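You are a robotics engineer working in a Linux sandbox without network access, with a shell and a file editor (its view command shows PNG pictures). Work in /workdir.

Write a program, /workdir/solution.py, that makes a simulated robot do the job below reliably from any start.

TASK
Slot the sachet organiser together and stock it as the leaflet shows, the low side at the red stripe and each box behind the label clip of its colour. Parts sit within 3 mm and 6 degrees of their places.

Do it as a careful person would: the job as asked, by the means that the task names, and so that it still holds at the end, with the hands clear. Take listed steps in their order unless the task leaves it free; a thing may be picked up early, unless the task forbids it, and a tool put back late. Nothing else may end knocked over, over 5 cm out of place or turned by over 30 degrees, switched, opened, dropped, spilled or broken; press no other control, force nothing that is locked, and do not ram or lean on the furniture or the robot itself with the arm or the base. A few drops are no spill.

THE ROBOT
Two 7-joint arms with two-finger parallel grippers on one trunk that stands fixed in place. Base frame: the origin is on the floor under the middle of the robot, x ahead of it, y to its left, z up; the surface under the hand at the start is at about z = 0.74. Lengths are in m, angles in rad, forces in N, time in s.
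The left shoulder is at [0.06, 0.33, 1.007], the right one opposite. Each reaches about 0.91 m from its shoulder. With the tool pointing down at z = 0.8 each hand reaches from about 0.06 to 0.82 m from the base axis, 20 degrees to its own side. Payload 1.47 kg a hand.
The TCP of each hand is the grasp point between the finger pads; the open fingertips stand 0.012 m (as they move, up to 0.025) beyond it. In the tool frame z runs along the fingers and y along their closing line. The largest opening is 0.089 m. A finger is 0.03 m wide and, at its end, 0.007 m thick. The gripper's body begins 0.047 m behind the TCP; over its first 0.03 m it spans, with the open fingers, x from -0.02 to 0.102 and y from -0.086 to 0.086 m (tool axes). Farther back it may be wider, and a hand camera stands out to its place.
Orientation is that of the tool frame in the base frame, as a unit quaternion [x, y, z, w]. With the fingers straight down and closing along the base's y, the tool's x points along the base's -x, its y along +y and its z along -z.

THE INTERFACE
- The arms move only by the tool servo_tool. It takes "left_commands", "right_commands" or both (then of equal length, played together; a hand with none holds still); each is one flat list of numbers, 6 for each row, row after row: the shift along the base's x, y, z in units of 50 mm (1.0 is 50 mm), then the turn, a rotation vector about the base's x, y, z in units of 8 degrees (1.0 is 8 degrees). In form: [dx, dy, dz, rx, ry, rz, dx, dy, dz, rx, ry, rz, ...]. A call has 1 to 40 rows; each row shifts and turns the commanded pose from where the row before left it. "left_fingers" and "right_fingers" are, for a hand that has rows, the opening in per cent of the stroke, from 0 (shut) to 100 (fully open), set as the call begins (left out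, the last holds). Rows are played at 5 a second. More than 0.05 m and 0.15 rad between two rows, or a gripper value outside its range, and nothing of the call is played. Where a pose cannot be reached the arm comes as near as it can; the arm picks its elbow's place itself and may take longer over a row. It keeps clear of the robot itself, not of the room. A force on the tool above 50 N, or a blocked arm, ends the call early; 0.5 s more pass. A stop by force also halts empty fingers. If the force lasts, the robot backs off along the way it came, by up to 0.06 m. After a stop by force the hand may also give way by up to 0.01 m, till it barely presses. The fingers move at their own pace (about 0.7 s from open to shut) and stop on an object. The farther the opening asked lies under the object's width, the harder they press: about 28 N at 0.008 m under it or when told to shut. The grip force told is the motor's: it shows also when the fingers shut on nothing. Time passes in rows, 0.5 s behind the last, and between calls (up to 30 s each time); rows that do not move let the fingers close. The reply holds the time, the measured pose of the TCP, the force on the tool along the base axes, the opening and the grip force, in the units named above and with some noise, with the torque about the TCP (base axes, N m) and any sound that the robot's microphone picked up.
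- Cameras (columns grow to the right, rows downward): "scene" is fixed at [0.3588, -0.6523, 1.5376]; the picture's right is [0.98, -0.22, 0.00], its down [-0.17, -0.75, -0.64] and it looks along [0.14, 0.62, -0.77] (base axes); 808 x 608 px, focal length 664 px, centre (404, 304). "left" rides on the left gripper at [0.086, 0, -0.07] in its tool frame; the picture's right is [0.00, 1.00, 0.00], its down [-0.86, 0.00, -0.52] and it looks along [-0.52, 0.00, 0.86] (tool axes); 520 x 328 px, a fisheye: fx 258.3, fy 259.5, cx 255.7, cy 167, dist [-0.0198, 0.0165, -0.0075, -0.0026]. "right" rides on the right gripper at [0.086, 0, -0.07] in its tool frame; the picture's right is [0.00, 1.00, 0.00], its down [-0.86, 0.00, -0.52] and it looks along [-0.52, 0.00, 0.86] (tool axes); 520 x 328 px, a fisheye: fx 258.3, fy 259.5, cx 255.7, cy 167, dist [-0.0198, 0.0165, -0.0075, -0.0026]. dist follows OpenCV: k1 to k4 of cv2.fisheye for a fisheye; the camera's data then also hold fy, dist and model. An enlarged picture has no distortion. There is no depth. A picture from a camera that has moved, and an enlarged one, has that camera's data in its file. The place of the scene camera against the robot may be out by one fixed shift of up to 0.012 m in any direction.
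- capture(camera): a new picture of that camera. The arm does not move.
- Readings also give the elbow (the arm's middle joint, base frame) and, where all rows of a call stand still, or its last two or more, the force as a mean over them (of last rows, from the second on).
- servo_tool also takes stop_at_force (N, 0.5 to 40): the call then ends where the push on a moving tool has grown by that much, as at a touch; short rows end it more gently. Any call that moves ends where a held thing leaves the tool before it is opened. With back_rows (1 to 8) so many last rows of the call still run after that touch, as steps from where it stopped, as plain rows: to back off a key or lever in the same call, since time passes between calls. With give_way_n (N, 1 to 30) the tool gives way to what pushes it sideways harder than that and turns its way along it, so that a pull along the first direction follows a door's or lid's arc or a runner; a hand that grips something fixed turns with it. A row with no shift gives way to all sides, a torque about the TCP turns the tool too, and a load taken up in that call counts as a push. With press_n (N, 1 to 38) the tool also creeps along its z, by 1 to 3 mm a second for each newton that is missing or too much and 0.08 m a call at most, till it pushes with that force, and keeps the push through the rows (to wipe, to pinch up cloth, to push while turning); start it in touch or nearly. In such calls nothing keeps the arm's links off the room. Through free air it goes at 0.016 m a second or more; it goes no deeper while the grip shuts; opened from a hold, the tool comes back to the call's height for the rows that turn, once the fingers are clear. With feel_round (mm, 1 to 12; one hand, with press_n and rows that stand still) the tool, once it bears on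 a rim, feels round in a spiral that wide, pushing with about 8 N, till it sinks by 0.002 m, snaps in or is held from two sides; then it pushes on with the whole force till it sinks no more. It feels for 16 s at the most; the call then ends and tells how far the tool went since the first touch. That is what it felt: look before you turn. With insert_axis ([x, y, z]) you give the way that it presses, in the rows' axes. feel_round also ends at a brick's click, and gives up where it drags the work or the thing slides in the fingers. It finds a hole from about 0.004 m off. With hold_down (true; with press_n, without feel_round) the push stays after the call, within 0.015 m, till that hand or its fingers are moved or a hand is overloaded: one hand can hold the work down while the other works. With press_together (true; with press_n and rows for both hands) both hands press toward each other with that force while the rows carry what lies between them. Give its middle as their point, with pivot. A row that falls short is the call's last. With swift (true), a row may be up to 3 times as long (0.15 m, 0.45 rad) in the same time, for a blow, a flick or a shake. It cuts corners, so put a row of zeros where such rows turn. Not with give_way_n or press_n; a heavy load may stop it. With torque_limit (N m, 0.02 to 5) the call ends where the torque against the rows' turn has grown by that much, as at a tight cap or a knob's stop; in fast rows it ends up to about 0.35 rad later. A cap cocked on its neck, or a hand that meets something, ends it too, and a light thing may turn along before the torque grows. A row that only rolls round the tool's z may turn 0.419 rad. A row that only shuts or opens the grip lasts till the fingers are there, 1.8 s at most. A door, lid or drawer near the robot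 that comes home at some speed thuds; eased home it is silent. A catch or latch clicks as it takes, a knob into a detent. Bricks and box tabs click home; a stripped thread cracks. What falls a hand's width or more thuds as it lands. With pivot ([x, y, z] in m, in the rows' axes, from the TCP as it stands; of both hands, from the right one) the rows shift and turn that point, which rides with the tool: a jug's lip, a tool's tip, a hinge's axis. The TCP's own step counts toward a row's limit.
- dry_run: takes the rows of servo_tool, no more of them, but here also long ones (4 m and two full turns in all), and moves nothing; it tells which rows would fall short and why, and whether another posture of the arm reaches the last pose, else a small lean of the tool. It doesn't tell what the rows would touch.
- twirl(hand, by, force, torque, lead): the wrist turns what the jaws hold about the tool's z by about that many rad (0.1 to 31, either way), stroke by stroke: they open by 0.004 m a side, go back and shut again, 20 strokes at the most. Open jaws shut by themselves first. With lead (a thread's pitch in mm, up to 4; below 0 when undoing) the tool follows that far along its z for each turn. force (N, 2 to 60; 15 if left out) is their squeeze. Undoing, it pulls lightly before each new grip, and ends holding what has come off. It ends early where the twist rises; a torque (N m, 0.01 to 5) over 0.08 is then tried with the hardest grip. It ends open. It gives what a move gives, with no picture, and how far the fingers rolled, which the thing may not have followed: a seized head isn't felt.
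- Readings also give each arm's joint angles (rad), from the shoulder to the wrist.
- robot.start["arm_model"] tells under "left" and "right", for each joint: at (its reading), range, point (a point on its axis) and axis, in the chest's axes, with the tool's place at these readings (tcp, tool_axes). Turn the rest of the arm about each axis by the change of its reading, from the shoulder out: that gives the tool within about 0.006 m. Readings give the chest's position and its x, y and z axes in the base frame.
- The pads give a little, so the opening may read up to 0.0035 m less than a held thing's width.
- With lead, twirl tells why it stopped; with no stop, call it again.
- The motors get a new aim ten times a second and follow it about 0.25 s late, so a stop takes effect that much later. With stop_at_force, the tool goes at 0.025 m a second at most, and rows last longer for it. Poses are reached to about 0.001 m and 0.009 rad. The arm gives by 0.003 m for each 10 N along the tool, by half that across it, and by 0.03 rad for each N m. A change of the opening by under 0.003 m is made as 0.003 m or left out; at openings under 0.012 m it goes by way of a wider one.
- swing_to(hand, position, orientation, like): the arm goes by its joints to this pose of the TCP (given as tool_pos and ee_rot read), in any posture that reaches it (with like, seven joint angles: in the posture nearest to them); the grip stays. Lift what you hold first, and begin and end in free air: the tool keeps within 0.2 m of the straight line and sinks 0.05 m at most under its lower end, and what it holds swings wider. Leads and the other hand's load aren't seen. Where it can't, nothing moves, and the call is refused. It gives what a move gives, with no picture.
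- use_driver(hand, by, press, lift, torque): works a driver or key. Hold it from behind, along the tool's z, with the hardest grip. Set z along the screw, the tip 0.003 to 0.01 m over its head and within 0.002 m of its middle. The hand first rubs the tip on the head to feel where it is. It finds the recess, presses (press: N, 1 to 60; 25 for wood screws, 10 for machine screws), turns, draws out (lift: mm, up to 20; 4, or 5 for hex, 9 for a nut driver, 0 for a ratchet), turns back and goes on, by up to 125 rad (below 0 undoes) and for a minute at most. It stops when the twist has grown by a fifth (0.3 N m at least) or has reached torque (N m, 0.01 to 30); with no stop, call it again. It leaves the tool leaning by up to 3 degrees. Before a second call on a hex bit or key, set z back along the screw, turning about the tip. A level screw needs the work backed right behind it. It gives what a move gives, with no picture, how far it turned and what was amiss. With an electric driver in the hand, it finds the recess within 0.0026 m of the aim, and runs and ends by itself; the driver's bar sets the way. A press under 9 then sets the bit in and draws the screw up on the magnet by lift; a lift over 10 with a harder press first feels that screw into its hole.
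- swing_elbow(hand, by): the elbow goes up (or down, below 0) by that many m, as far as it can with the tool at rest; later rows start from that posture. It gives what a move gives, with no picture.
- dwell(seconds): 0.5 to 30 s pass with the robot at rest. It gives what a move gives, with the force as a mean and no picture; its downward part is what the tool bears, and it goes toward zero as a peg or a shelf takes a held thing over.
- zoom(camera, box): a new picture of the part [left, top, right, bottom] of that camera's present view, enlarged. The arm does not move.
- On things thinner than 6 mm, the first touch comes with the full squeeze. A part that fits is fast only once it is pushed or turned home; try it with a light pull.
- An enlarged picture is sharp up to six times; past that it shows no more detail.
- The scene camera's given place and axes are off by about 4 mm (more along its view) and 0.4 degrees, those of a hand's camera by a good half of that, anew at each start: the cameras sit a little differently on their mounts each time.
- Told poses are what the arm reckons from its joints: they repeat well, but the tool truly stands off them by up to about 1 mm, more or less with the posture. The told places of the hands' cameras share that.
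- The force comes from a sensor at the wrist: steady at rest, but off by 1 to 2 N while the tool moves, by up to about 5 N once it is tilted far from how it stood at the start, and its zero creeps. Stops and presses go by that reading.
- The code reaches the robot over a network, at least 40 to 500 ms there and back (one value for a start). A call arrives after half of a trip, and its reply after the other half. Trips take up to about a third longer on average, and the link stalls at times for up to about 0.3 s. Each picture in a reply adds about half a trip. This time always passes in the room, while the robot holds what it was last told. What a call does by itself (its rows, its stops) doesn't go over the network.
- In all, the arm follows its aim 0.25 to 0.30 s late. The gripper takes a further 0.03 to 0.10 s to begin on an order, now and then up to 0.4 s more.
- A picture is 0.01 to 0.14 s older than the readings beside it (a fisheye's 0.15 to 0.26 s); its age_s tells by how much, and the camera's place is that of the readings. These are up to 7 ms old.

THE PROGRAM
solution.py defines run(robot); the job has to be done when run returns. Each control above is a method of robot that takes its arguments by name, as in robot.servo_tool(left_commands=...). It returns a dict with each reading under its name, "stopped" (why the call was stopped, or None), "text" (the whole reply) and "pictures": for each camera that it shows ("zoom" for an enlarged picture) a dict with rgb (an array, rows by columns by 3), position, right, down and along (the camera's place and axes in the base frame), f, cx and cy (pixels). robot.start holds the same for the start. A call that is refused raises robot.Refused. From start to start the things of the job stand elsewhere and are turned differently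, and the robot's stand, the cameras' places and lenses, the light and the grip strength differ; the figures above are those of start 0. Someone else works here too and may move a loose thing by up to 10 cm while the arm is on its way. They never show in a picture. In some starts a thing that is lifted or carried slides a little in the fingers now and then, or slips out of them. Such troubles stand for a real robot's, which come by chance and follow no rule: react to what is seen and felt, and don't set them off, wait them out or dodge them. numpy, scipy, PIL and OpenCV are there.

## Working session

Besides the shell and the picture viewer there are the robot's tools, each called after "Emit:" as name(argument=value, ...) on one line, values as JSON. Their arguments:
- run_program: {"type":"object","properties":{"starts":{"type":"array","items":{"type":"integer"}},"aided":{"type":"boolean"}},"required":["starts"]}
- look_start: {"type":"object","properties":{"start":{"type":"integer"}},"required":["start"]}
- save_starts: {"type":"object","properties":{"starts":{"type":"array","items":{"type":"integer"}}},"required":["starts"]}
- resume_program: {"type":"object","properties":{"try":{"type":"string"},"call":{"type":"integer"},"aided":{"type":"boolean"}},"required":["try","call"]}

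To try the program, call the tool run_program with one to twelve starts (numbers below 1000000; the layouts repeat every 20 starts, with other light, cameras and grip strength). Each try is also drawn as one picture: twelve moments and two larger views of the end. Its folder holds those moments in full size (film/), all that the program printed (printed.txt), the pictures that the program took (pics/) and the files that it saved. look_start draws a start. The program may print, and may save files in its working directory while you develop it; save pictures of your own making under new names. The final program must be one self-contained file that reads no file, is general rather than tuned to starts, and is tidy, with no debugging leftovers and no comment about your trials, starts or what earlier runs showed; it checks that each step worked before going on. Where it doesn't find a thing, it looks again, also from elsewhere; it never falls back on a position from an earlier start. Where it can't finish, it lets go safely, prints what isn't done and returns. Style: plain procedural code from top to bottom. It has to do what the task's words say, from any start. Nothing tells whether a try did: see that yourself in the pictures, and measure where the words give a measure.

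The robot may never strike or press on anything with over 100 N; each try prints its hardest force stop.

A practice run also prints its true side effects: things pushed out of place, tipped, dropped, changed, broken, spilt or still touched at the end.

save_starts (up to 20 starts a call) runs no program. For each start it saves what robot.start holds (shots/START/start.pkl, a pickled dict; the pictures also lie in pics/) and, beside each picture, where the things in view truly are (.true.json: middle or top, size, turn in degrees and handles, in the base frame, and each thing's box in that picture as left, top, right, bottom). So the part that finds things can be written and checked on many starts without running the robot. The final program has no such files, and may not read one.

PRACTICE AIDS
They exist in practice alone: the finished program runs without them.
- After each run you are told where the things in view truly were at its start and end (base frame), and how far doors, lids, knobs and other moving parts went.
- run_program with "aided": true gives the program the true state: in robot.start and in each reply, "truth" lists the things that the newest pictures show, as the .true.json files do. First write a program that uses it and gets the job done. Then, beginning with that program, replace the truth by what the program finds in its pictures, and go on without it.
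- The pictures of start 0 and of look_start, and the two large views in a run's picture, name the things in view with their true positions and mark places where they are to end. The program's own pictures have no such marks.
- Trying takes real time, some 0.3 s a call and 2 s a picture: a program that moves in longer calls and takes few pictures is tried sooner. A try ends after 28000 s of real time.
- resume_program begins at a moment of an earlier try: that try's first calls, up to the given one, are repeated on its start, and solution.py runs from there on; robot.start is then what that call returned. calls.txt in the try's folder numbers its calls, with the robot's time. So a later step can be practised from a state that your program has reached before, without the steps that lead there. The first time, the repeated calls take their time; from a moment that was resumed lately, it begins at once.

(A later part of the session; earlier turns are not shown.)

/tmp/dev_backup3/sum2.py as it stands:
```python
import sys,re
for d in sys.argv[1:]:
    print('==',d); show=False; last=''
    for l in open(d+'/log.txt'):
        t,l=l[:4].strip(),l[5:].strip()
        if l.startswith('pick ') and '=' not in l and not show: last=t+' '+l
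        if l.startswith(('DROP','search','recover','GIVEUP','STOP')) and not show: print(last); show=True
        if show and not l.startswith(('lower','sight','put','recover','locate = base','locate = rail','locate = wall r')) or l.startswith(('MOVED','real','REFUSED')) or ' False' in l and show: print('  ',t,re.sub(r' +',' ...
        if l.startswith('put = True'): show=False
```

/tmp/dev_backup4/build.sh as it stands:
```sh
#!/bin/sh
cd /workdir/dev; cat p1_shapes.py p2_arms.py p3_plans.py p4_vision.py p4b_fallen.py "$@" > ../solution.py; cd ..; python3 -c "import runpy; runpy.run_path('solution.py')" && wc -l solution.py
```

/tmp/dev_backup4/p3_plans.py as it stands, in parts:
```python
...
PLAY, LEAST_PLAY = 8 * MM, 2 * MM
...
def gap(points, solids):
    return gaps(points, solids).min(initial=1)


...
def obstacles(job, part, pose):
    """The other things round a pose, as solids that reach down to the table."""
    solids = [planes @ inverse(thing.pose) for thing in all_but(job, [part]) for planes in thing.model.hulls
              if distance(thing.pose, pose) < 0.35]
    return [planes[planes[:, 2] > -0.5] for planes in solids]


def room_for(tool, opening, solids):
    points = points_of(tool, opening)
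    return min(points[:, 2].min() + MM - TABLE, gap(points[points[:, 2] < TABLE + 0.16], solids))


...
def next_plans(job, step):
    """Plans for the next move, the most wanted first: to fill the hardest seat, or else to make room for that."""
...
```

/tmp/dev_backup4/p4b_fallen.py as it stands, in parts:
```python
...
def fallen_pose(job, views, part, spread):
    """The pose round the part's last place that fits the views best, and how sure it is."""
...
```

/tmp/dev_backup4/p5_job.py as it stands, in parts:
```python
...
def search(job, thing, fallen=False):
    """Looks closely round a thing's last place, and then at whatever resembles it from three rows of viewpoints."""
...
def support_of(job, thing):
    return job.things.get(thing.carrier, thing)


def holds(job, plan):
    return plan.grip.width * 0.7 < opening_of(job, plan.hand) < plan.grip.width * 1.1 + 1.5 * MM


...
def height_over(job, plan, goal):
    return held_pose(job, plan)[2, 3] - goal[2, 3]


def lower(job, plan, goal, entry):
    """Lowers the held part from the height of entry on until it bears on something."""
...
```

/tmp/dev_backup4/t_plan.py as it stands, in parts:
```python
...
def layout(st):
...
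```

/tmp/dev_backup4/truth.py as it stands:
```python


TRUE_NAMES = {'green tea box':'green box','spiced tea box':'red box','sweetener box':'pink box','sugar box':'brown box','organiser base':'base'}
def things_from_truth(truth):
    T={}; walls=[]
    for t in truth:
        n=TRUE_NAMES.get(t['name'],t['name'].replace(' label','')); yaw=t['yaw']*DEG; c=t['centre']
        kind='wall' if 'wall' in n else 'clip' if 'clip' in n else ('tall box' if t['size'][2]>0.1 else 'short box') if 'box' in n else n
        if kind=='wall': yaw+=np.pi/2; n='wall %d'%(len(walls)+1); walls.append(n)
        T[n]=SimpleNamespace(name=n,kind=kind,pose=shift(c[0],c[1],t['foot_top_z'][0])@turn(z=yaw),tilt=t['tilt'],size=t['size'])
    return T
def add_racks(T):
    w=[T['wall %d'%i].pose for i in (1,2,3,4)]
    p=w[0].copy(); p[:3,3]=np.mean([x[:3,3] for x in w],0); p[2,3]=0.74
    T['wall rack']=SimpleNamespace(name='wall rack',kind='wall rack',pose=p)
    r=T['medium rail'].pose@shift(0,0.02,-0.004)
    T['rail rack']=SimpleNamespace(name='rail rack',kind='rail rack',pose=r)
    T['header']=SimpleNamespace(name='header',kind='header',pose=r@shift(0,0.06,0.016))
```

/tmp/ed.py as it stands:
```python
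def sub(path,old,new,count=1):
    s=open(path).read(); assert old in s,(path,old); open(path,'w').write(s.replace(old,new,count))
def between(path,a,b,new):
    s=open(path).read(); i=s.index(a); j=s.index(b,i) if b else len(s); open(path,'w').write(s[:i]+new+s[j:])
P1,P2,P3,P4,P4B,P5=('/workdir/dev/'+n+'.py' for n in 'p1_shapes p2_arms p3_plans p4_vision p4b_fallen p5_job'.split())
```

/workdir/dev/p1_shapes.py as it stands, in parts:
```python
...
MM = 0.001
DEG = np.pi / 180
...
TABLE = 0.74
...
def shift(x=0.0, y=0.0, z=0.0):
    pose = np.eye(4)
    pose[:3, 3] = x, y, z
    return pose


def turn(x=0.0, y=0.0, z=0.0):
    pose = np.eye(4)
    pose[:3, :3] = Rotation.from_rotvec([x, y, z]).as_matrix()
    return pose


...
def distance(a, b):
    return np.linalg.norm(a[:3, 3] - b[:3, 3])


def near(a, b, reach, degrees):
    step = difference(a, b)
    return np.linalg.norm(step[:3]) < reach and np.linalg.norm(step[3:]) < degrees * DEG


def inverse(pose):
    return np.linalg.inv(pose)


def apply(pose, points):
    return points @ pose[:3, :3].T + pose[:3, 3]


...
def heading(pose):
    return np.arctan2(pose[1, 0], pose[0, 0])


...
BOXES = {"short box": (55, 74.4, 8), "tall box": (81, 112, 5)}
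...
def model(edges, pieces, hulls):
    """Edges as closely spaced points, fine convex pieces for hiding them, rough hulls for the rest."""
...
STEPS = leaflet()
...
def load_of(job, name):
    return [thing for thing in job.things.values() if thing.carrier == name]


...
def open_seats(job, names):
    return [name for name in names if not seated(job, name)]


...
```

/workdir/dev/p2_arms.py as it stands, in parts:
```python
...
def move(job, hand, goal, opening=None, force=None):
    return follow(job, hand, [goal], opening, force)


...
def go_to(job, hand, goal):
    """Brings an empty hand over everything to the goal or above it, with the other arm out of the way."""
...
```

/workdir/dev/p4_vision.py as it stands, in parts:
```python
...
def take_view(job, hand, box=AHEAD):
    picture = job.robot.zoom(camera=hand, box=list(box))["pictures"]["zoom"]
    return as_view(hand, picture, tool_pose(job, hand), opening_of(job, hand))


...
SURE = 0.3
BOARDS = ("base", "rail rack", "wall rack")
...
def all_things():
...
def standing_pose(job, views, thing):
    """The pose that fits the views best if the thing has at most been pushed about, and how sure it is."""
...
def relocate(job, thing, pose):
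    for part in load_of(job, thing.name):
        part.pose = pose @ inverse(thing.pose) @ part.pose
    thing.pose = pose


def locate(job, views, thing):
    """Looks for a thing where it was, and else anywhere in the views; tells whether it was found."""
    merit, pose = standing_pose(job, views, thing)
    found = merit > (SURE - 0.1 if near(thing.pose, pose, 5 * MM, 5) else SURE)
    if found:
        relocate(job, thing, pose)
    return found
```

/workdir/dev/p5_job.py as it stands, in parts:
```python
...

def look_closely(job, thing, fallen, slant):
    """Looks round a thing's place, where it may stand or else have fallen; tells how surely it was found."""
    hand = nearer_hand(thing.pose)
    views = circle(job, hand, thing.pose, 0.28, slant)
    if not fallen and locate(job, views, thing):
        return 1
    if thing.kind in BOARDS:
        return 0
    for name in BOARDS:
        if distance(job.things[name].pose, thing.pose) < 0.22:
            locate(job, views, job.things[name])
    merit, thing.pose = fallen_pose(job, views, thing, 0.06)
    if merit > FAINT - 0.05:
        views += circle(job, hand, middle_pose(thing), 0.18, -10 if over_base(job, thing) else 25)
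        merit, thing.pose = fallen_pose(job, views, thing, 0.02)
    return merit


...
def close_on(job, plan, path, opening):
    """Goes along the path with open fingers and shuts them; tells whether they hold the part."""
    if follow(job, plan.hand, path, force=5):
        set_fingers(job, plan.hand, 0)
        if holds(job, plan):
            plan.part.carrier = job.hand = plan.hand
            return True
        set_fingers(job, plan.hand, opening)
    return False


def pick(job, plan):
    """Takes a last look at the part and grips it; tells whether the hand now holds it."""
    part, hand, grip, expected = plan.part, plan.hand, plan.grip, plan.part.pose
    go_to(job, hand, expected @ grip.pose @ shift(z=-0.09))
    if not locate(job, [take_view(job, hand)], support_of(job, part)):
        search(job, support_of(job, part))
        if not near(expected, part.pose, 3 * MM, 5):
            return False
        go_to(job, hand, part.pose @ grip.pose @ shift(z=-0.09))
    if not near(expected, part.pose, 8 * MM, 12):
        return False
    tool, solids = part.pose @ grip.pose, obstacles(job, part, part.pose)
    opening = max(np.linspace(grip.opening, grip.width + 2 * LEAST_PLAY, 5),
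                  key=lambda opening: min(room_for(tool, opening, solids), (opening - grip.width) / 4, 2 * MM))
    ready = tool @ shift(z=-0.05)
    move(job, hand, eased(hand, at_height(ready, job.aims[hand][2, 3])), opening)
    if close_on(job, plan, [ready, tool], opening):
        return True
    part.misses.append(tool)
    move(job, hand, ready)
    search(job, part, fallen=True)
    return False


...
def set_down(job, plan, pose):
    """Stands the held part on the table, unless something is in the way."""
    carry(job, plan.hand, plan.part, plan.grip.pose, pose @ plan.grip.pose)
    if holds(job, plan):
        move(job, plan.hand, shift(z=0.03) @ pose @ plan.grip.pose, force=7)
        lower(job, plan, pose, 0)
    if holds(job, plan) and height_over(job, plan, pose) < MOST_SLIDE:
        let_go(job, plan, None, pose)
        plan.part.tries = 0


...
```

View /workdir/pics/t.png

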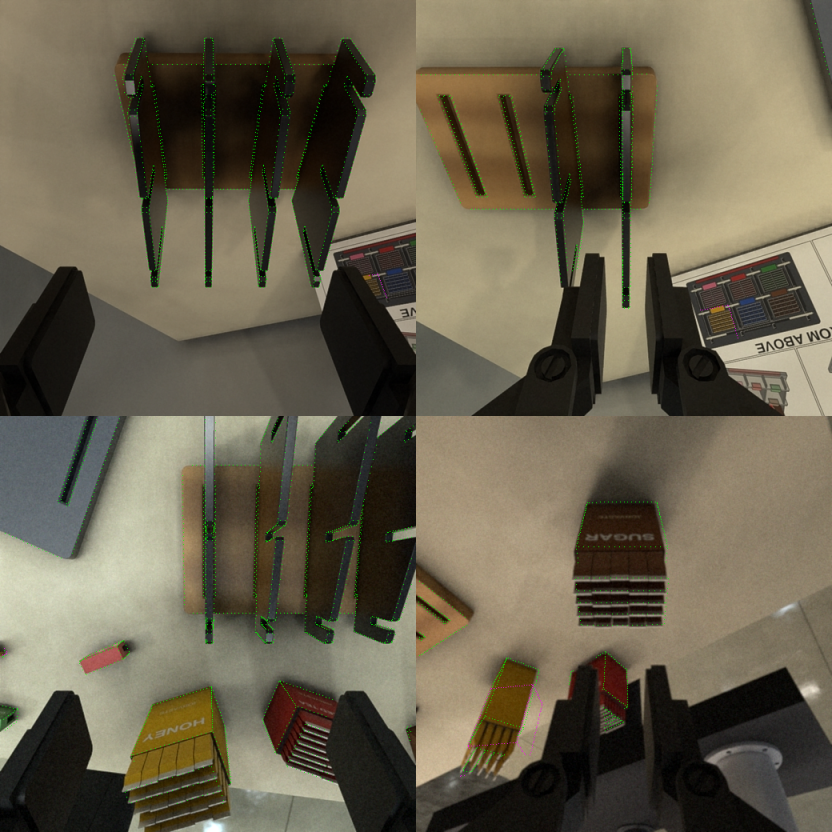

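```bash
cd /workdir; cat > /tmp/e2.py <<'EOF'
exec(open('/tmp/ed.py').read())
sub(P5,'''def look_closely(job, thing, fallen, slant):''','''def watch_round(job, views, part):
    """Notes where the loose parts round a part have gone, if the views plainly show that they were moved."""
    for other in load_of(job, None):
        if other.kind not in BOARDS and other is not part and distance(other.pose, part.pose) < 0.24:
            merit, pose = standing_pose(job, views, other)
            if merit > SURE + 0.2 and 0.02 < distance(pose, other.pose) < 0.13:
                other.pose = pose


def look_closely(job, thing, fallen, slant):''')
sub(P5,'''        merit, thing.pose = fallen_pose(job, views, thing, 0.02)
''','''        merit, thing.pose = fallen_pose(job, views, thing, 0.02)
        watch_round(job, views, thing)
''')
between(P5,'    if not locate(job, [take_view(job, hand)], support_of(job, part)):','    ready = tool @ shift(z=-0.05)','''    views = [take_view(job, hand)]
    if not locate(job, views, support_of(job, part)):
        search(job, support_of(job, part))
        if not near(expected, part.pose, 3 * MM, 5):
            return False
        go_to(job, hand, part.pose @ grip.pose @ shift(z=-0.09))
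    watch_round(job, views, part)
    tool, solids = part.pose @ grip.pose, obstacles(job, part, part.pose)
    opening = max(np.linspace(grip.opening, grip.width + 2 * LEAST_PLAY, 5),
                  key=lambda opening: min(room_for(tool, opening, solids), (opening - grip.width) / 4, 2 * MM))
    if not near(expected, part.pose, 8 * MM, 12) or room_for(tool, opening, solids) < -2 * MM:
        return False
''')
between(P5,'''    if holds(job, plan):
        move(job, plan.hand, shift(z=0.03) @ pose''','''    if holds(job, plan) and height_over(job, plan, pose) < MOST_SLIDE''','''    plan.part.pose = pose
    watch_round(job, [take_view(job, plan.hand)], plan.part)
    if holds(job, plan) and gap(apply(pose, plan.part.model.points), obstacles(job, plan.part, pose)) > 0:
        move(job, plan.hand, shift(z=0.03) @ pose @ plan.grip.pose, force=7)
        lower(job, plan, pose, 0)
''')
EOF
python3 /tmp/e2.py
cat > /tmp/w6.py <<'EOF'
__name__='x'
exec(open('/workdir/dev/t_plan.py').read())
for st in range(20):
    T,how=layout(st)
    print(st,' '.join('%s(%.2f %.2f %4.0f)'%(n[:4],*T[n].pose[:2,3],heading(T[n].pose)/DEG) for n in ('base','wall rack','rail rack')), 'loose x %.2f-%.2f y %.2f %.2f'%(*(f([t.pose[i,3] for t in T.values() if 'box' in t.kind or t.kind=='clip']) for i in (0,1) for f in (min,max)),),how)
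EOF
python3 /tmp/w6.py; ls shots | tr '\n' ' '
```

```text
0 base(0.66 0.04  154) wall(0.66 -0.20  -21) rail(0.69 0.33  -80) loose x 0.33-0.56 y -0.42 0.55 truth
1 base(0.50 -0.02 -176) wall(0.57 -0.21   -1) rail(0.48 0.30  -85) loose x 0.28-0.47 y -0.40 0.49 found
2 base(0.49 -0.10  -97) wall(0.60 -0.39    6) rail(0.58 0.20  -72) loose x 0.32-0.52 y -0.57 0.35 found
3 base(0.52 0.02 -111) wall(0.46 -0.22    2) rail(0.48 0.36  -96) loose x 0.28-0.42 y -0.38 0.56 found
4 base(0.62 -0.03   94) wall(0.71 -0.28   10) rail(0.66 0.32  -84) loose x 0.42-0.56 y -0.50 0.44 found
5 base(0.53 0.06   96) wall(0.52 -0.25  -29) rail(0.47 0.37  -90) loose x 0.27-0.39 y -0.43 0.56 found
6 base(0.63 0.03  172) wall(0.65 -0.20   31) rail(0.69 0.29 -113) loose x 0.41-0.60 y -0.50 0.50 found
7 base(0.49 -0.09    1) wall(0.57 -0.35    4) rail(0.55 0.16  -96) loose x 0.30-0.46 y -0.55 0.32 found
8 base(0.58 -0.07 -121) wall(0.68 -0.34   19) rail(0.65 0.26 -103) loose x 0.38-0.59 y -0.53 0.44 found
9 base(0.52 -0.03  -84) wall(0.53 -0.27   31) rail(0.62 0.30  -91) loose x 0.33-0.46 y -0.45 0.55 truth
10 base(0.65 0.05 -105) wall(0.64 -0.20  -18) rail(0.66 0.39  -91) loose x 0.41-0.63 y -0.39 0.46 found
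11 base(0.62 0.01    4) wall(0.67 -0.24   24) rail(0.64 0.36 -111) loose x 0.33-0.57 y -0.43 0.55 truth
12 base(0.68 0.03   75) wall(0.61 -0.24    9) rail(0.70 0.37 -104) loose x 0.41-0.54 y -0.41 0.55 found
13 base(0.38 0.09  -94) wall(0.48 -0.19   -3) rail(0.48 0.43 -108) loose x 0.23-0.39 y -0.37 0.40 found
14 base(0.58 0.05 -177) wall(0.58 -0.16   -3) rail(0.66 0.29  -89) loose x 0.33-0.51 y -0.41 0.55 truth
15 base(0.56 -0.11    6) wall(0.62 -0.32   16) rail(0.55 0.27 -109) loose x 0.31-0.45 y -0.47 0.55 truth
16 base(0.56 -0.02   57) wall(0.60 -0.29   -2) rail(0.61 0.29  -86) loose x 0.31-0.48 y -0.47 0.51 found
17 base(0.56 -0.06  -79) wall(0.57 -0.31    8) rail(0.60 0.26  -81) loose x 0.33-0.47 y -0.59 0.55 truth
18 base(0.47 -0.02 -180) wall(0.56 -0.25    5) rail(0.50 0.24  -99) loose x 0.27-0.45 y -0.50 0.55 truth
19 base(0.57 -0.12 -174) wall(0.61 -0.33    1) rail(0.56 0.27  -73) loose x 0.32-0.48 y -0.52 0.39 found
0 1 10 11 12 13 14 15 16 17 18 19 2 3 4 5 6 7 8 9 
```

```bash
cd /workdir; cat > dev/t_syn.py <<'EOF'
__name__='x'
exec(open('/workdir/dev/t_plan.py').read())
FOUND=[layout(s)[0] for s in range(20) if layout(s)[1]=='found']
def synth(seed):
    rng=np.random.default_rng(seed)
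    x=rng.choice([rng.uniform(0.6,0.7),rng.uniform(0.36,0.7)]); y=rng.uniform(-0.13,0.1)
    while True:
        job=SimpleNamespace(things=all_things(),hand='left'); T=job.things; src=FOUND[rng.integers(len(FOUND))]
        relocate(job,T['base'],shift(x,y,TABLE)@turn(z=rng.uniform(0,7)))
        relocate(job,T['wall rack'],shift(min(x+rng.uniform(-0.07,0.1),0.73),y-rng.uniform(0.21,0.31),TABLE)@turn(z=rng.uniform(-32,32)*DEG))
        relocate(job,T['rail rack'],shift(min(x+rng.uniform(-0.06,0.1),0.72),y+rng.uniform(0.24,0.38),TABLE)@turn(z=rng.uniform(-115,-70)*DEG))
        d=np.array([(x-src['base'].pose[0,3])*0.7,y-src['base'].pose[1,3]])
        def clear(t,m): return gap(apply(t.pose,t.model.points),[p@inverse(o.pose) for o in load_of(job,None) if o is not t for p in [o.model.hulls[0][o.model.hulls[0][:,2]**2<0.5]]])>m
        ok=all(clear(T[b],0.02) for b in BOARDS)
        for n,t in T.items():
            if ok and (t.kind=='clip' or t.kind in BOXES):
                for k in range(30):
                    t.pose=shift(*(src[n].pose[:2,3]+d+rng.normal(size=2)*0.003*k),TABLE)@turn(z=heading(src[n].pose)+rng.normal()*0.4)
                    if clear(t,0.025): break
                else: ok=False
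        if ok: return job
def play(job):
    out=[]
    for _ in range(45):
        step=next((s for s in STEPS if open_seats(job,s)),None)
        if step is None: return out
        plan=next((p for p in next_plans(job,step) if p.cost<np.inf),None)
        if not plan: return out+['STUCK '+','.join(open_seats(job,step))]
        last=plan.then if plan.way=='by hand' else plan
        plan.part.pose=last.goal; plan.part.carrier=None if plan.way=='by table' else plan.board.name; job.hand=last.hand
        if plan.cost>12 or plan.way!='directly' or plan.board.name!='base': out.append('%s:%.0f/%s'%(plan.part.name,plan.cost,plan.way[3:]+('' if plan.part.carrier in (None,'base') else ' AWAY')))
        if len(out)>10: break
    return out+['LOOP']
if sys.argv[1:]:
  for seed in (range(int(sys.argv[1]),int(sys.argv[2])) if len(sys.argv)==3 else map(int,sys.argv[1:])):
    job=synth(seed); T=job.things; head=' '.join('(%.2f %.2f %4.0f)'%(*T[n].pose[:2,3],heading(T[n].pose)/DEG) for n in ('base','wall rack','rail rack'))
    print(seed,head,' '.join(play(job)),flush=True)
EOF
(OMP_NUM_THREADS=1 nice -n 19 python3 dev/t_syn.py 0 100 > /tmp/syn.txt 2>&1 &); sleep 45; cat /tmp/syn.txt; sh dev/build.sh p5_job.py truth.py dbg.py
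```

```text
0 (0.66 -0.13  -34) (0.73 -0.40   15) (0.69 0.24  -78) 
1 (0.65 0.09  105) (0.71 -0.15   -1) (0.72 0.46  -82) pink clip:10/table STUCK header
2 (0.63 -0.11 -119) (0.68 -0.34  -28) (0.61 0.22  -90) 
1799 solution.py
```

Emit:
run_program(starts=[152,146], aided=true)

```text
start 152: the program ran to its end; ended at 344 s after 141 calls; force stops 0; side effects: none; picture: runs/024_start152/film.png
truly, at the start (base frame, m): organiser base middle [0.681, 0.03, 0.747], turned 74.0 degrees; sloping wall middle [0.6, -0.175, 0.797], turned -82.0 degrees; sloping wall middle [0.606, -0.214, 0.797], turned -82.0 degrees; sloping wall middle [0.611, -0.254, 0.797], turned -82.0 degrees; sloping wall middle [0.617, -0.293, 0.797], turned -82.0 degrees; low rail middle [0.639, 0.385, 0.769], turned -104.0 degrees; medium rail middle [0.678, 0.375, 0.778], turned -104.0 degrees; tall rail middle [0.716, 0.365, 0.787], turned -104.0 degrees; green label clip middle [0.428, -0.006, 0.751], turned -94.0 degrees; green tea box middle [0.445, 0.294, 0.777], turned 178.0 degrees; red label clip middle [0.497, -0.102, 0.751], turned -60.0 degrees; spiced tea box middle [0.468, -0.278, 0.777], turned -102.0 degrees; pink label clip middle [0.509, 0.296, 0.751], turned -121.0 degrees; sweetener box middle [0.472, 0.378, 0.777], turned 148.0 degrees; brown label clip middle [0.542, 0.059, 0.751], turned -91.0 degrees; sugar box middle [0.45, -0.409, 0.796], turned -150.0 degrees
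truly, at the end (base frame, m): organiser base middle [0.681, 0.03, 0.747], turned 74.0 degrees; sloping wall middle [0.603, -0.176, 0.797], turned 98.0 degrees; sloping wall middle [0.609, -0.216, 0.797], turned -82.0 degrees; sloping wall middle [0.744, -0.037, 0.756], turned 157.0 degrees; sloping wall middle [0.619, -0.295, 0.797], turned -82.0 degrees; low rail middle [0.639, 0.385, 0.769], turned -104.0 degrees; medium rail middle [0.678, 0.375, 0.778], turned -104.0 degrees; tall rail middle [0.716, 0.365, 0.787], turned -104.0 degrees; green label clip middle [0.428, -0.006, 0.751], turned -94.0 degrees; green tea box middle [0.445, 0.294, 0.777], turned 178.0 degrees; red label clip middle [0.497, -0.102, 0.751], turned -60.0 degrees; spiced tea box middle [0.468, -0.278, 0.777], turned -102.0 degrees; pink label clip middle [0.509, 0.296, 0.751], turned -121.0 degrees; sweetener box middle [0.472, 0.378, 0.777], turned 148.0 degrees; brown label clip middle [0.542, 0.059, 0.751], turned -91.0 degrees; sugar box middle [0.45, -0.409, 0.796], turned -150.0 degrees
Stopped, because no hand can bring the next part to its place. Not done: slot 1, slot 2, slot 3, slot 4, tall rail, medium rail, low rail, green clip, red clip, pink clip, brown clip, blue clip, yellow clip, header, brown box, blue box, yellow box, green box, red box, pink box

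start 146: the program ran to its end; ended at 1146 s after 443 calls; force stops 0; side effects: none; picture: runs/024_start146/film.png
truly, at the start (base frame, m): organiser base middle [0.637, 0.032, 0.747], turned 172.0 degrees; sloping wall middle [0.621, -0.145, 0.797], turned -58.0 degrees; sloping wall middle [0.642, -0.179, 0.797], turned -58.0 degrees; sloping wall middle [0.663, -0.212, 0.797], turned -58.0 degrees; sloping wall middle [0.684, -0.246, 0.797], turned -58.0 degrees; low rail middle [0.633, 0.318, 0.769], turned -113.0 degrees; medium rail middle [0.67, 0.302, 0.778], turned -113.0 degrees; tall rail middle [0.707, 0.286, 0.787], turned -113.0 degrees; green label clip middle [0.426, 0.051, 0.751], turned -55.0 degrees; green tea box middle [0.478, 0.243, 0.777], turned 139.0 degrees; red label clip middle [0.529, -0.208, 0.751], turned -76.0 degrees; spiced tea box middle [0.496, -0.35, 0.777], turned 166.0 degrees; pink label clip middle [0.415, 0.125, 0.751], turned -71.0 degrees; sweetener box middle [0.51, 0.354, 0.777], turned -77.0 degrees; brown label clip middle [0.486, -0.113, 0.751], turned -77.0 degrees; sugar box middle [0.603, -0.504, 0.796], turned -22.0 degrees
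truly, at the end (base frame, m): organiser base middle [0.637, 0.032, 0.747], turned 172.0 degrees; sloping wall middle [0.742, 0.017, 0.795], turned 172.0 degrees; sloping wall middle [0.672, 0.027, 0.795], turned 172.0 degrees; sloping wall middle [0.532, 0.047, 0.795], turned 172.0 degrees; sloping wall middle [0.602, 0.037, 0.795], turned 172.0 degrees; low rail middle [0.645, 0.088, 0.779], turned 172.0 degrees; medium rail middle [0.637, 0.032, 0.788], turned 172.0 degrees; tall rail middle [0.628, -0.025, 0.797], turned 172.0 degrees; green label clip middle [0.716, 0.078, 0.797], turned -8.0 degrees; green tea box middle [0.712, 0.051, 0.791], turned 172.0 degrees; red label clip middle [0.645, 0.088, 0.797], turned -8.0 degrees; spiced tea box middle [0.641, 0.06, 0.791], turned -8.0 degrees; pink label clip middle [0.576, 0.098, 0.797], turned -9.0 degrees; sweetener box middle [0.57, 0.071, 0.791], turned -8.0 degrees; brown label clip middle [0.708, 0.021, 0.815], turned -8.0 degrees; sugar box middle [0.703, -0.006, 0.81], turned -8.0 degrees
The organiser is slotted together and stocked.
```

```bash
cd /workdir; cut -c1-190 runs/024_start152/log.txt | sed -n '19,200p'; python3 dev/sum2.py runs/024_start146; grep "insert =" runs/024_start146/log.txt | cut -c1-120; cat /tmp/syn.txt
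```

```text
  74  locate = red clip v8 True 0.00/0.54 err (1.6 0.7 0.0|0.3)
  74  locate = brown clip v8 True 0.00/0.64 err (1.3 2.0 0.0|0.2)
  74 pick wall 1 left cost 15.1 grip [-48.   0.  52.] lean 20 call 42 by hand
 109  locate = wall rack v15 True 0.56 err (-0.2 0.4 0.0|-0.6)
 119 pick = True (-0.3 -0.2 -0.4|0.5) w 4.8
 119 hand_over at [0.36  0.    0.963] yaw -90 to [52.  0. 92.] lean -30 call 49
 142 hand_over = True (2.0 -0.2 -1.9|0.2) tilt 2 w 4.8
 142 put 
 151  locate = base v17 True 0.66/0.75 0.69 err (-0.7 0.5 0.0|-0.3)
 151  sight = hand (2.8 3.2 -3.9|-0.5) tilt 4 w 4.8
 156  locate = base v18 True 0.69 err (-0.9 0.2 0.0|-0.4)
 156  sight = hand (1.6 1.9 -1.4|-0.4) tilt 2 w 4.8
 161  lower = h -0.0
 161  insert = True h -0.0 (0.9 0.7 0.0|-0.4) track [ 0.3 -0.2 -0.  -0.1 -0.2 -0.1]
 164 put = True (0.9 0.7 0.0|-0.4)
 164 pick wall 2 right cost 2.6 grip [ 4.  0. 74.] lean -10 call 67 directly
 169  locate = wall rack v19 True 0.61 err (-0.2 -39.6 0.0|-0.4)
 177 pick = True (-0.5 -0.5 0.4|0.1) w 5.2
 177 put 
 183  locate = base v20 True 0.78/0.76 0.63 err (-0.8 0.9 0.0|-0.5)
 183  sight = hand (5.3 5.8 -6.8|0.8) tilt 8 w 4.8
 189  locate = base v21 True 0.53 err (-1.2 1.3 0.0|-0.5)
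 189  sight = hand (2.3 3.1 -2.8|0.6) tilt 4 w 4.8
 194  lower = h 5.9
 194  FEEL ['the right tool went since the first touch: [-0.0017, -0.0009, -0.006]']
 200  insert = True h -0.1 (1.7 1.5 0.0|0.5) tilt 1 track [ 1.5  0.1 -0.1 -0.8  0.1  0. ]
 203 put = True (2.0 0.6 0.0|0.5)
 203 pick wall 3 right cost 0.8 grip [ 4.  0. 74.] lean -10 call 83 directly
 208  locate = wall rack v22 True 0.64 err (-0.6 -78.5 0.0|0.5)
 220 pick = True (-1.7 -0.5 -0.0|-0.5) w 4.8
 220 put 
 220  STOP call 90 servo_tool stopped in row 27 (right hand): the held thing left the tool; the commanded pose is now the measured one [668. -12. 942.] [-1.  0.  1.]
 226 put = False (-0.6 -38.9 0.0|-0.5)
 226 recover wall 3 (-65.1 22.6 -113.7|-13.2) tilt 24 w 0.0
 226  MOVED call 91 servo_tool wall 3 [724. -59. 754.] -> [744. -37. 754.] dyaw 86 tilt 90 hand [668. -12. 942.]
 227  search wall 3 call 91
 241   locate = base v25 True 0.76/0.80 0.53 err (-0.2 1.0 0.0|-0.4)
 241   fallen_pose = wall 3 v23-25 0.77 mid [745. -38. 756.] tilt 90 TRUE d [-1.  1. -0.] tilt 90
 269   fallen_pose = wall 3 v23-28 0.78 mid [745. -38. 756.] tilt 90 TRUE d [-1.  1. -0.] tilt 90
 269  search = wall 3 on base mid [745. -38. 756.] tilt 90 TRUE d [-1.  1. -0.] tilt 90
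 269 pick wall 2 right cost 2.7 grip [ 4.  0. 74.] lean -10 call 110 directly to wall rack
 278  locate = base v29 True 0.69/0.69 0.58 err (-1.3 1.3 0.0|-0.5)
 287 pick = True (1.6 -0.3 0.3|0.5) w 4.8
 287 put 
 294  locate = wall rack v30 True 0.00/0.62 0.27 err (-0.4 -118.9 0.0|-0.3)
 294  sight = hand (2.2 0.2 0.0|0.6) w 4.8
 299  locate = wall rack v31 True 0.62 err (2.0 -41.2 28.0|-0.2) tilt 1
 299  sight = hand (1.8 -0.6 0.4|-0.0) tilt 1 w 4.8
 304  lower = h -0.4
 304  insert = True h -0.4 (2.1 -0.2 0.0|0.8) track [ 0.5  0.2 -0.4 -0.1  0.1  0.3]
 307 put = True (2.1 -0.2 0.0|0.8)
 307 pick wall 1 left cost 2.7 grip [ 4.  0. 74.] lean 10 call 125 directly to wall rack
 315  locate = base v32 True 0.58 err (-0.2 1.3 0.0|-0.6)
 323 pick = True (0.9 0.3 0.4|-0.3) w 4.8
 323 put 
 327  locate = wall rack v33 True 0.85/0.59 err (-0.5 -39.3 0.0|0.6)
 327  sight = hand (5.0 -5.4 -5.1|-0.2) tilt 8 w 4.8
 332  locate = wall rack v34 True 0.59 err (1.0 -1.9 26.0|179.8) tilt 4
 332  sight = hand (2.7 -3.3 -2.1|-0.4) tilt 4 w 4.8
 337  lower = h -0.3
 337  insert = True h -0.3 (-0.1 0.8 0.0|-0.2) track [-1.3  0.3 -0.3 -0.2 -0.1  0.2]
 341 put = True (-0.3 -0.2 0.0|-0.2)
 344 FINAL slot 1(-79.0 -59.5 8.0|83.0) tilt 90 slot 2(-79.0 11.5 8.0|83.0) tilt 90 slot 3(-79.0 82.5 8.0|83.0) tilt 90 slot 4(-79.0 153.5 8.0|83.0) tilt 90 tall rail(331.7 1.7 -10.0|2.0) me
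 344 real 584 s, calls 141, views 34
== runs/024_start146
70 pick wall 1 right cost 7.5 grip [33 0 81] lean -20 call 42
   128 fp wall 1 v16-18 0.59 mid [620 -145 797] tilt 0 TRUE d [1 0 0] tilt 0
   142 fp wall 1 v16-21 0.61 mid [620 -145 797] tilt 0 TRUE d [1 0 0] tilt 0
   142 search = wall 1 on None mid [620 -145 797] tilt 0 TRUE d [1 0 0] tilt 0
   142 pick = False (-31.9 -1.1 -134.5|-96.4) w 88.6
   142 pick wall 1 right cost 10.2 grip [8 0 81] lean -20 call 64
   152 locate = wall 1 v22 True 0.57/0.81 0.71 err (1.2 -0.4 0.0|0.3)
   161 pick = True (0.8 -0.2 0.2|0.4) w 5.0
   177 insert = True h -0.3 (1.0 -0.0 0.0|0.4) track [-0.1 0.4 -0.3 0.1 -0.1 0 ]
   FINAL worst [('pink clip', 1.4), ('tall rail', 1.0), ('brown clip', 1.0)] 1.0
   1146 real 1848 s, calls 443, views 111
   The organiser is slotted together and stocked.
 177  insert = True h -0.3 (1.0 -0.0 0.0|0.4) track [-0.1  0.4 -0.3  0.1 -0.1  0. ]
 210  insert = True h -0.2 (-0.1 0.8 0.0|0.6) track [-0.8  0.2 -0.2 -0.2 -0.   0.2]
 244  insert = True h -0.5 (-0.0 0.4 0.0|0.4) track [-1.3  0.1 -0.5  0.1 -0.1  0.1]
 278  insert = True h -0.0 (-0.9 -0.1 0.0|0.5) track [-0.8  0.  -0.  -0.1 -0.1  0.1]
 341  insert = True h 0.4 (-0.5 0.5 0.0|0.0) track [-0.6  0.4  0.4  0.4  0.  -0.2]
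 396  insert = True h 0.3 (-1.5 0.9 0.0|0.2) track [-0.5  0.1  0.3  0.3  0.4  0.2]
 460  insert = True h 0.4 (-0.9 -0.2 0.0|-0.1) track [-0.4 -0.7  0.4  0.1  0.  -0.1]
 563  insert = True h -0.5  track [-0.  -0.3 -0.5 -0.1 -0.   0. ]
 597  insert = True h -0.2 (-0.5 0.1 0.0|-0.2) track [-0.9 -0.  -0.2 -0.2 -0.   0.2]
 634  insert = True h 0.5 (1.0 -0.7 0.0|0.3) track [-0.3 -0.9  0.5 -0.  -0.1  0.2]
 676  insert = True h -0.0 (-0.4 0.9 0.0|-0.2) track [-1.1  0.1 -0.  -0.   0.  -0.1]
 711  insert = True h -0.1 (-0.8 -1.7 0.0|-0.6) track [-0.  -1.2 -0.1 -0.3  0.3 -0.2]
 747  insert = True h -0.6  track [-0.8  0.6 -0.6  0.1  0.2 -0.1]
 788  insert = True h 0.1  track [ 0.  -0.1  0.1 -0.   0.1  0.2]
 850  insert = True h 0.4 (-0.3 -1.0 0.0|-0.7) track [-0.4 -0.9  0.4  0.1  0.2 -0.2]
 885  insert = True h 0.3  track [-0.4  0.1  0.3  0.  -0.2 -0. ]
 923  insert = True h 0.4  track [ 0.2 -0.7  0.4 -0.   0.   0.2]
 978  insert = True h 0.6  track [-0.4 -0.4  0.6 -0.   0.   0. ]
1036  insert = True h 0.3 (0.0 -1.1 0.0|0.4) track [-0.1  0.3  0.3  0.1 -0.1  0. ]
1078  insert = True h -0.1 (-1.0 0.0 0.0|-0.1) track [-1.  -0.4 -0.1 -0.1  0.2  0.2]
1117  insert = True h -0.2 (0.1 -0.6 0.0|-0.1) track [-0.  -0.7 -0.2 -0.3 -0.  -0.3]
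0 (0.66 -0.13  -34) (0.73 -0.40   15) (0.69 0.24  -78) 
1 (0.65 0.09  105) (0.71 -0.15   -1) (0.72 0.46  -82) pink clip:10/table STUCK header
2 (0.63 -0.11 -119) (0.68 -0.34  -28) (0.61 0.22  -90) 
3 (0.61 0.00  173) (0.64 -0.28   29) (0.59 0.33  -84) 
4 (0.53 -0.11 -116) (0.53 -0.40  -21) (0.61 0.20  -74) 
5 (0.68 -0.06   22) (0.68 -0.32  -29) (0.63 0.32  -86) wall 1:13/hand red box:0/table STUCK yellow box
6 (0.48 -0.04    4) (0.57 -0.34   18) (0.42 0.23  -77) 
7 (0.67 -0.08  102) (0.67 -0.34    3) (0.72 0.27  -87) wall 3:18/hand STUCK header
8 (0.63 0.05  -11) (0.63 -0.20   -8) (0.59 0.36 -104) 
9 (0.69 0.05 -180) (0.73 -0.20  -23) (0.69 0.34  -89) STUCK slot 1
10 (0.43 -0.10 -154) (0.38 -0.37   22) (0.44 0.28  -78) 
11 (0.53 -0.12   59) (0.62 -0.34  -24) (0.62 0.20  -98) 
12 (0.63 -0.09  140) (0.59 -0.37  -25) (0.71 0.27 -115) blue box:8/table
13 (0.69 -0.07   31) (0.73 -0.34  -32) (0.72 0.31 -102) wall 1:12/hand low rail:14/hand pink clip:11/table yellow box:15/table STUCK pink box
14 (0.68 0.07 -103) (0.71 -0.22   14) (0.70 0.39  -81) STUCK slot 1
15 (0.67 -0.12 -131) (0.62 -0.40  -10) (0.68 0.26  -80) tall rail:12/hand medium rail:12/hand header:11/hand
16 (0.51 -0.05  174) (0.55 -0.35   23) (0.59 0.27  -95) 
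17 (0.68 -0.05   34) (0.73 -0.34  -30) (0.72 0.28 -115) wall 1:12/hand low rail:14/hand STUCK pink box
18 (0.60 -0.11    4) (0.68 -0.42  -30) (0.66 0.22  -87) 
19 (0.64 -0.12  125) (0.69 -0.40    2) (0.63 0.25  -73) blue box:8/table
20 (0.52 -0.01  164) (0.46 -0.23   31) (0.57 0.29  -86) 
21 (0.68 -0.11    9) (0.73 -0.38   -6) (0.72 0.17  -87) STUCK slot 4
22 (0.43 0.02   35) (0.41 -0.26   15) (0.37 0.35 -108) 
23 (0.67 -0.10   26) (0.68 -0.34   -7) (0.70 0.23  -87) wall 1:14/hand low rail:14/hand yellow box:15/table STUCK pink box
24 (0.50 -0.01 -134) (0.52 -0.31  -26) (0.56 0.34  -83) 
25 (0.62 -0.05    1) (0.58 -0.35   18) (0.58 0.23  -80) 
26 (0.65 0.03   26) (0.67 -0.20  -16) (0.68 0.39 -100) wall 1:12/hand wall 2:12/hand
27 (0.47 -0.06   13) (0.53 -0.27  -19) (0.45 0.32  -97) pink clip:9/table
28 (0.66 -0.12   20) (0.65 -0.42   29) (0.69 0.23 -100) wall 4:13/hand pink clip:9/table red box:0/table STUCK yellow box
29 (0.61 -0.07   34) (0.68 -0.34  -20) (0.68 0.23 -114) 
30 (0.62 0.01    2) (0.62 -0.25   17) (0.66 0.35  -92) 
31 (0.38 -0.02  -22) (0.47 -0.28    9) (0.42 0.31  -70) 
32 (0.62 -0.06  -85) (0.71 -0.36   11) (0.69 0.25 -101) 
33 (0.55 -0.07  173) (0.55 -0.29   28) (0.54 0.30  -97) 
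34 (0.60 0.02 -166) (0.66 -0.28   26) (0.62 0.39  -74) wall 1:12/hand
35 (0.52 0.09   81) (0.55 -0.18  -24) (0.56 0.40  -77) 
36 (0.62 -0.04  -55) (0.70 -0.31  -31) (0.63 0.28 -103) red clip:9/table
37 (0.67 0.03   98) (0.62 -0.25  -20) (0.66 0.37 -112) 
38 (0.65 0.02   14) (0.59 -0.28   -0) (0.66 0.32 -109) wall 1:15/hand
39 (0.54 -0.06 -128) (0.61 -0.28  -17) (0.63 0.27  -81) 
40 (0.67 -0.12  -83) (0.73 -0.37  -10) (0.71 0.23 -110) 
41 (0.62 0.06  -19) (0.61 -0.20    7) (0.62 0.39  -82) 
42 (0.68 0.03   38) (0.73 -0.26   18) (0.64 0.33  -98) wall 4:12/hand wall 3:12/hand red box:15/table
43 (0.37 0.06 -145) (0.39 -0.24    6) (0.47 0.44 -113) 
44 (0.45 0.09   17) (0.54 -0.19  -31) (0.52 0.46  -91) 
45 (0.54 0.06 -155) (0.60 -0.23    6) (0.55 0.39  -87) 
46 (0.39 0.01   15) (0.33 -0.26   18) (0.41 0.36  -75) 
47 (0.67 -0.11 -138) (0.73 -0.38   -4) (0.66 0.23  -74) wall 3:16/hand tall rail:12/hand medium rail:12/hand red clip:10/table header:12/hand
48 (0.56 0.03 -169) (0.56 -0.20  -10) (0.61 0.37  -82) 
49 (0.64 0.01   16) (0.71 -0.24  -30) (0.59 0.37  -89) wall 1:11/hand
50 (0.64 0.09    6) (0.67 -0.15   16) (0.66 0.36  -82) wall 1:16/hand
51 (0.69 -0.08 -132) (0.63 -0.33   -7) (0.64 0.22  -74) wall 4:13/hand tall rail:12/hand header:11/hand
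52 (0.66 -0.13 -139) (0.73 -0.38  -31) (0.64 0.24  -75) tall rail:12/hand medium rail:12/hand header:12/hand
53 (0.60 0.08   42) (0.65 -0.21   12) (0.70 0.43 -102) wall 4:18/hand
54 (0.54 0.00   35) (0.54 -0.27  -24) (0.62 0.37  -94) 
55 (0.68 -0.08 -162) (0.73 -0.36   29) (0.63 0.23 -100) wall 1:14/hand brown box:13/table
56 (0.37 0.04 -137) (0.42 -0.20   28) (0.33 0.41 -105) red clip:19/table
57 (0.52 -0.05  158) (0.48 -0.30   14) (0.51 0.24 -107) blue clip:10/table
58 (0.66 -0.08  -21) (0.61 -0.32  -23) (0.68 0.29  -91) 
59 (0.64 -0.04  141) (0.60 -0.27   25) (0.71 0.29 -104) 
60 (0.37 0.10  -14) (0.39 -0.21   31) (0.37 0.38  -84) 
61 (0.64 0.03  174) (0.73 -0.28   29) (0.61 0.37  -85) wall 1:15/hand
62 (0.61 -0.06  176) (0.58 -0.34   20) (0.68 0.29  -97) 
63 (0.70 -0.01   80) (0.66 -0.26  -14) (0.70 0.36  -93) low rail:13/hand
64 (0.69 -0.06  -82) (0.63 -0.36    4) (0.72 0.29  -84) 
65 (0.60 -0.08   19) (0.62 -0.32   23) (0.65 0.23  -74) pink clip:9/table
66 (0.60 0.01 -170) (0.67 -0.21   -4) (0.61 0.38  -79) 
67 (0.64 -0.06  -32) (0.72 -0.37   14) (0.64 0.23 -105) 
68 (0.65 0.01   19) (0.67 -0.23  -32) (0.66 0.33  -86) wall 1:12/hand
69 (0.54 0.04 -169) (0.61 -0.23   -4) (0.48 0.37  -80) 
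70 (0.64 0.09 -104) (0.67 -0.19  -12) (0.59 0.40  -92) 
71 (0.54 0.02  126) (0.58 -0.29  -19) (0.57 0.39 -102) 
72 (0.68 -0.10  -73) (0.67 -0.37  -29) (0.67 0.27  -74) 
73 (0.65 0.10   88) (0.58 -0.20  -21) (0.72 0.44 -111) 
74 (0.54 0.02 -113) (0.63 -0.26  -31) (0.50 0.39 -110) 
75 (0.41 0.03    9) (0.37 -0.28   32) (0.48 0.39  -97) 
76 (0.68 0.04   69) (0.64 -0.21  -17) (0.63 0.38  -74) wall 1:15/hand low rail:12/hand
77 (0.55 -0.05  128) (0.54 -0.34  -26) (0.55 0.30  -81) 
78 (0.64 0.06  149) (0.67 -0.19  -11) (0.67 0.40  -77) 
79 (0.38 -0.12 -175) (0.40 -0.42    8) (0.35 0.15  -79) 
80 (0.37 0.01 -116) (0.35 -0.27  -13) (0.39 0.33  -85) 
81 (0.43 0.01  164) (0.53 -0.23   13) (0.49 0.28  -95) 
82 (0.65 0.10  164) (0.73 -0.14  -12) (0.72 0.36  -92) wall 1:14/hand STUCK header
83 (0.63 -0.06  137) (0.60 -0.36   -6) (0.63 0.26  -93) 
84 (0.67 0.07   91) (0.72 -0.20  -14) (0.65 0.43 -105) wall 1:13/hand pink clip:10/table
85 (0.52 -0.02   -7) (0.59 -0.25   10) (0.49 0.29 -109) 
86 (0.66 -0.04  148) (0.73 -0.35  -24) (0.67 0.24 -108) blue box:9/table
87 (0.63 -0.02  172) (0.59 -0.28    0) (0.68 0.26  -73) 
88 (0.60 0.03 -115) (0.56 -0.27  -14) (0.68 0.35  -72) 
89 (0.66 -0.13   -2) (0.63 -0.43  -22) (0.72 0.16 -103) header:16/ectly
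90 (0.64 -0.03  168) (0.57 -0.33   -6) (0.72 0.26 -109) 
91 (0.63 -0.06   -5) (0.64 -0.33  -19) (0.70 0.19  -73) red clip:9/table blue clip:9/table
92 (0.66 -0.05  161) (0.73 -0.36   18) (0.69 0.22 -104) 
93 (0.70 -0.03   18) (0.66 -0.32  -15) (0.72 0.35  -89) wall 1:15/hand wall 2:14/hand STUCK header
94 (0.62 -0.12  132) (0.60 -0.39   25) (0.61 0.26  -93) pink clip:9/table blue box:8/table
95 (0.65 -0.04  165) (0.67 -0.27   18) (0.72 0.26 -103) STUCK header
96 (0.67 -0.02  -17) (0.73 -0.30   12) (0.65 0.32  -82) 
97 (0.51 0.10  163) (0.50 -0.14   25) (0.50 0.40  -82) 
98 (0.65 -0.06   99) (0.65 -0.32   28) (0.70 0.26 -103) 
99 (0.65 0.09   16) (0.63 -0.19   -3) (0.72 0.39  -87) wall 1:14/hand brown clip:9/table STUCK header
```

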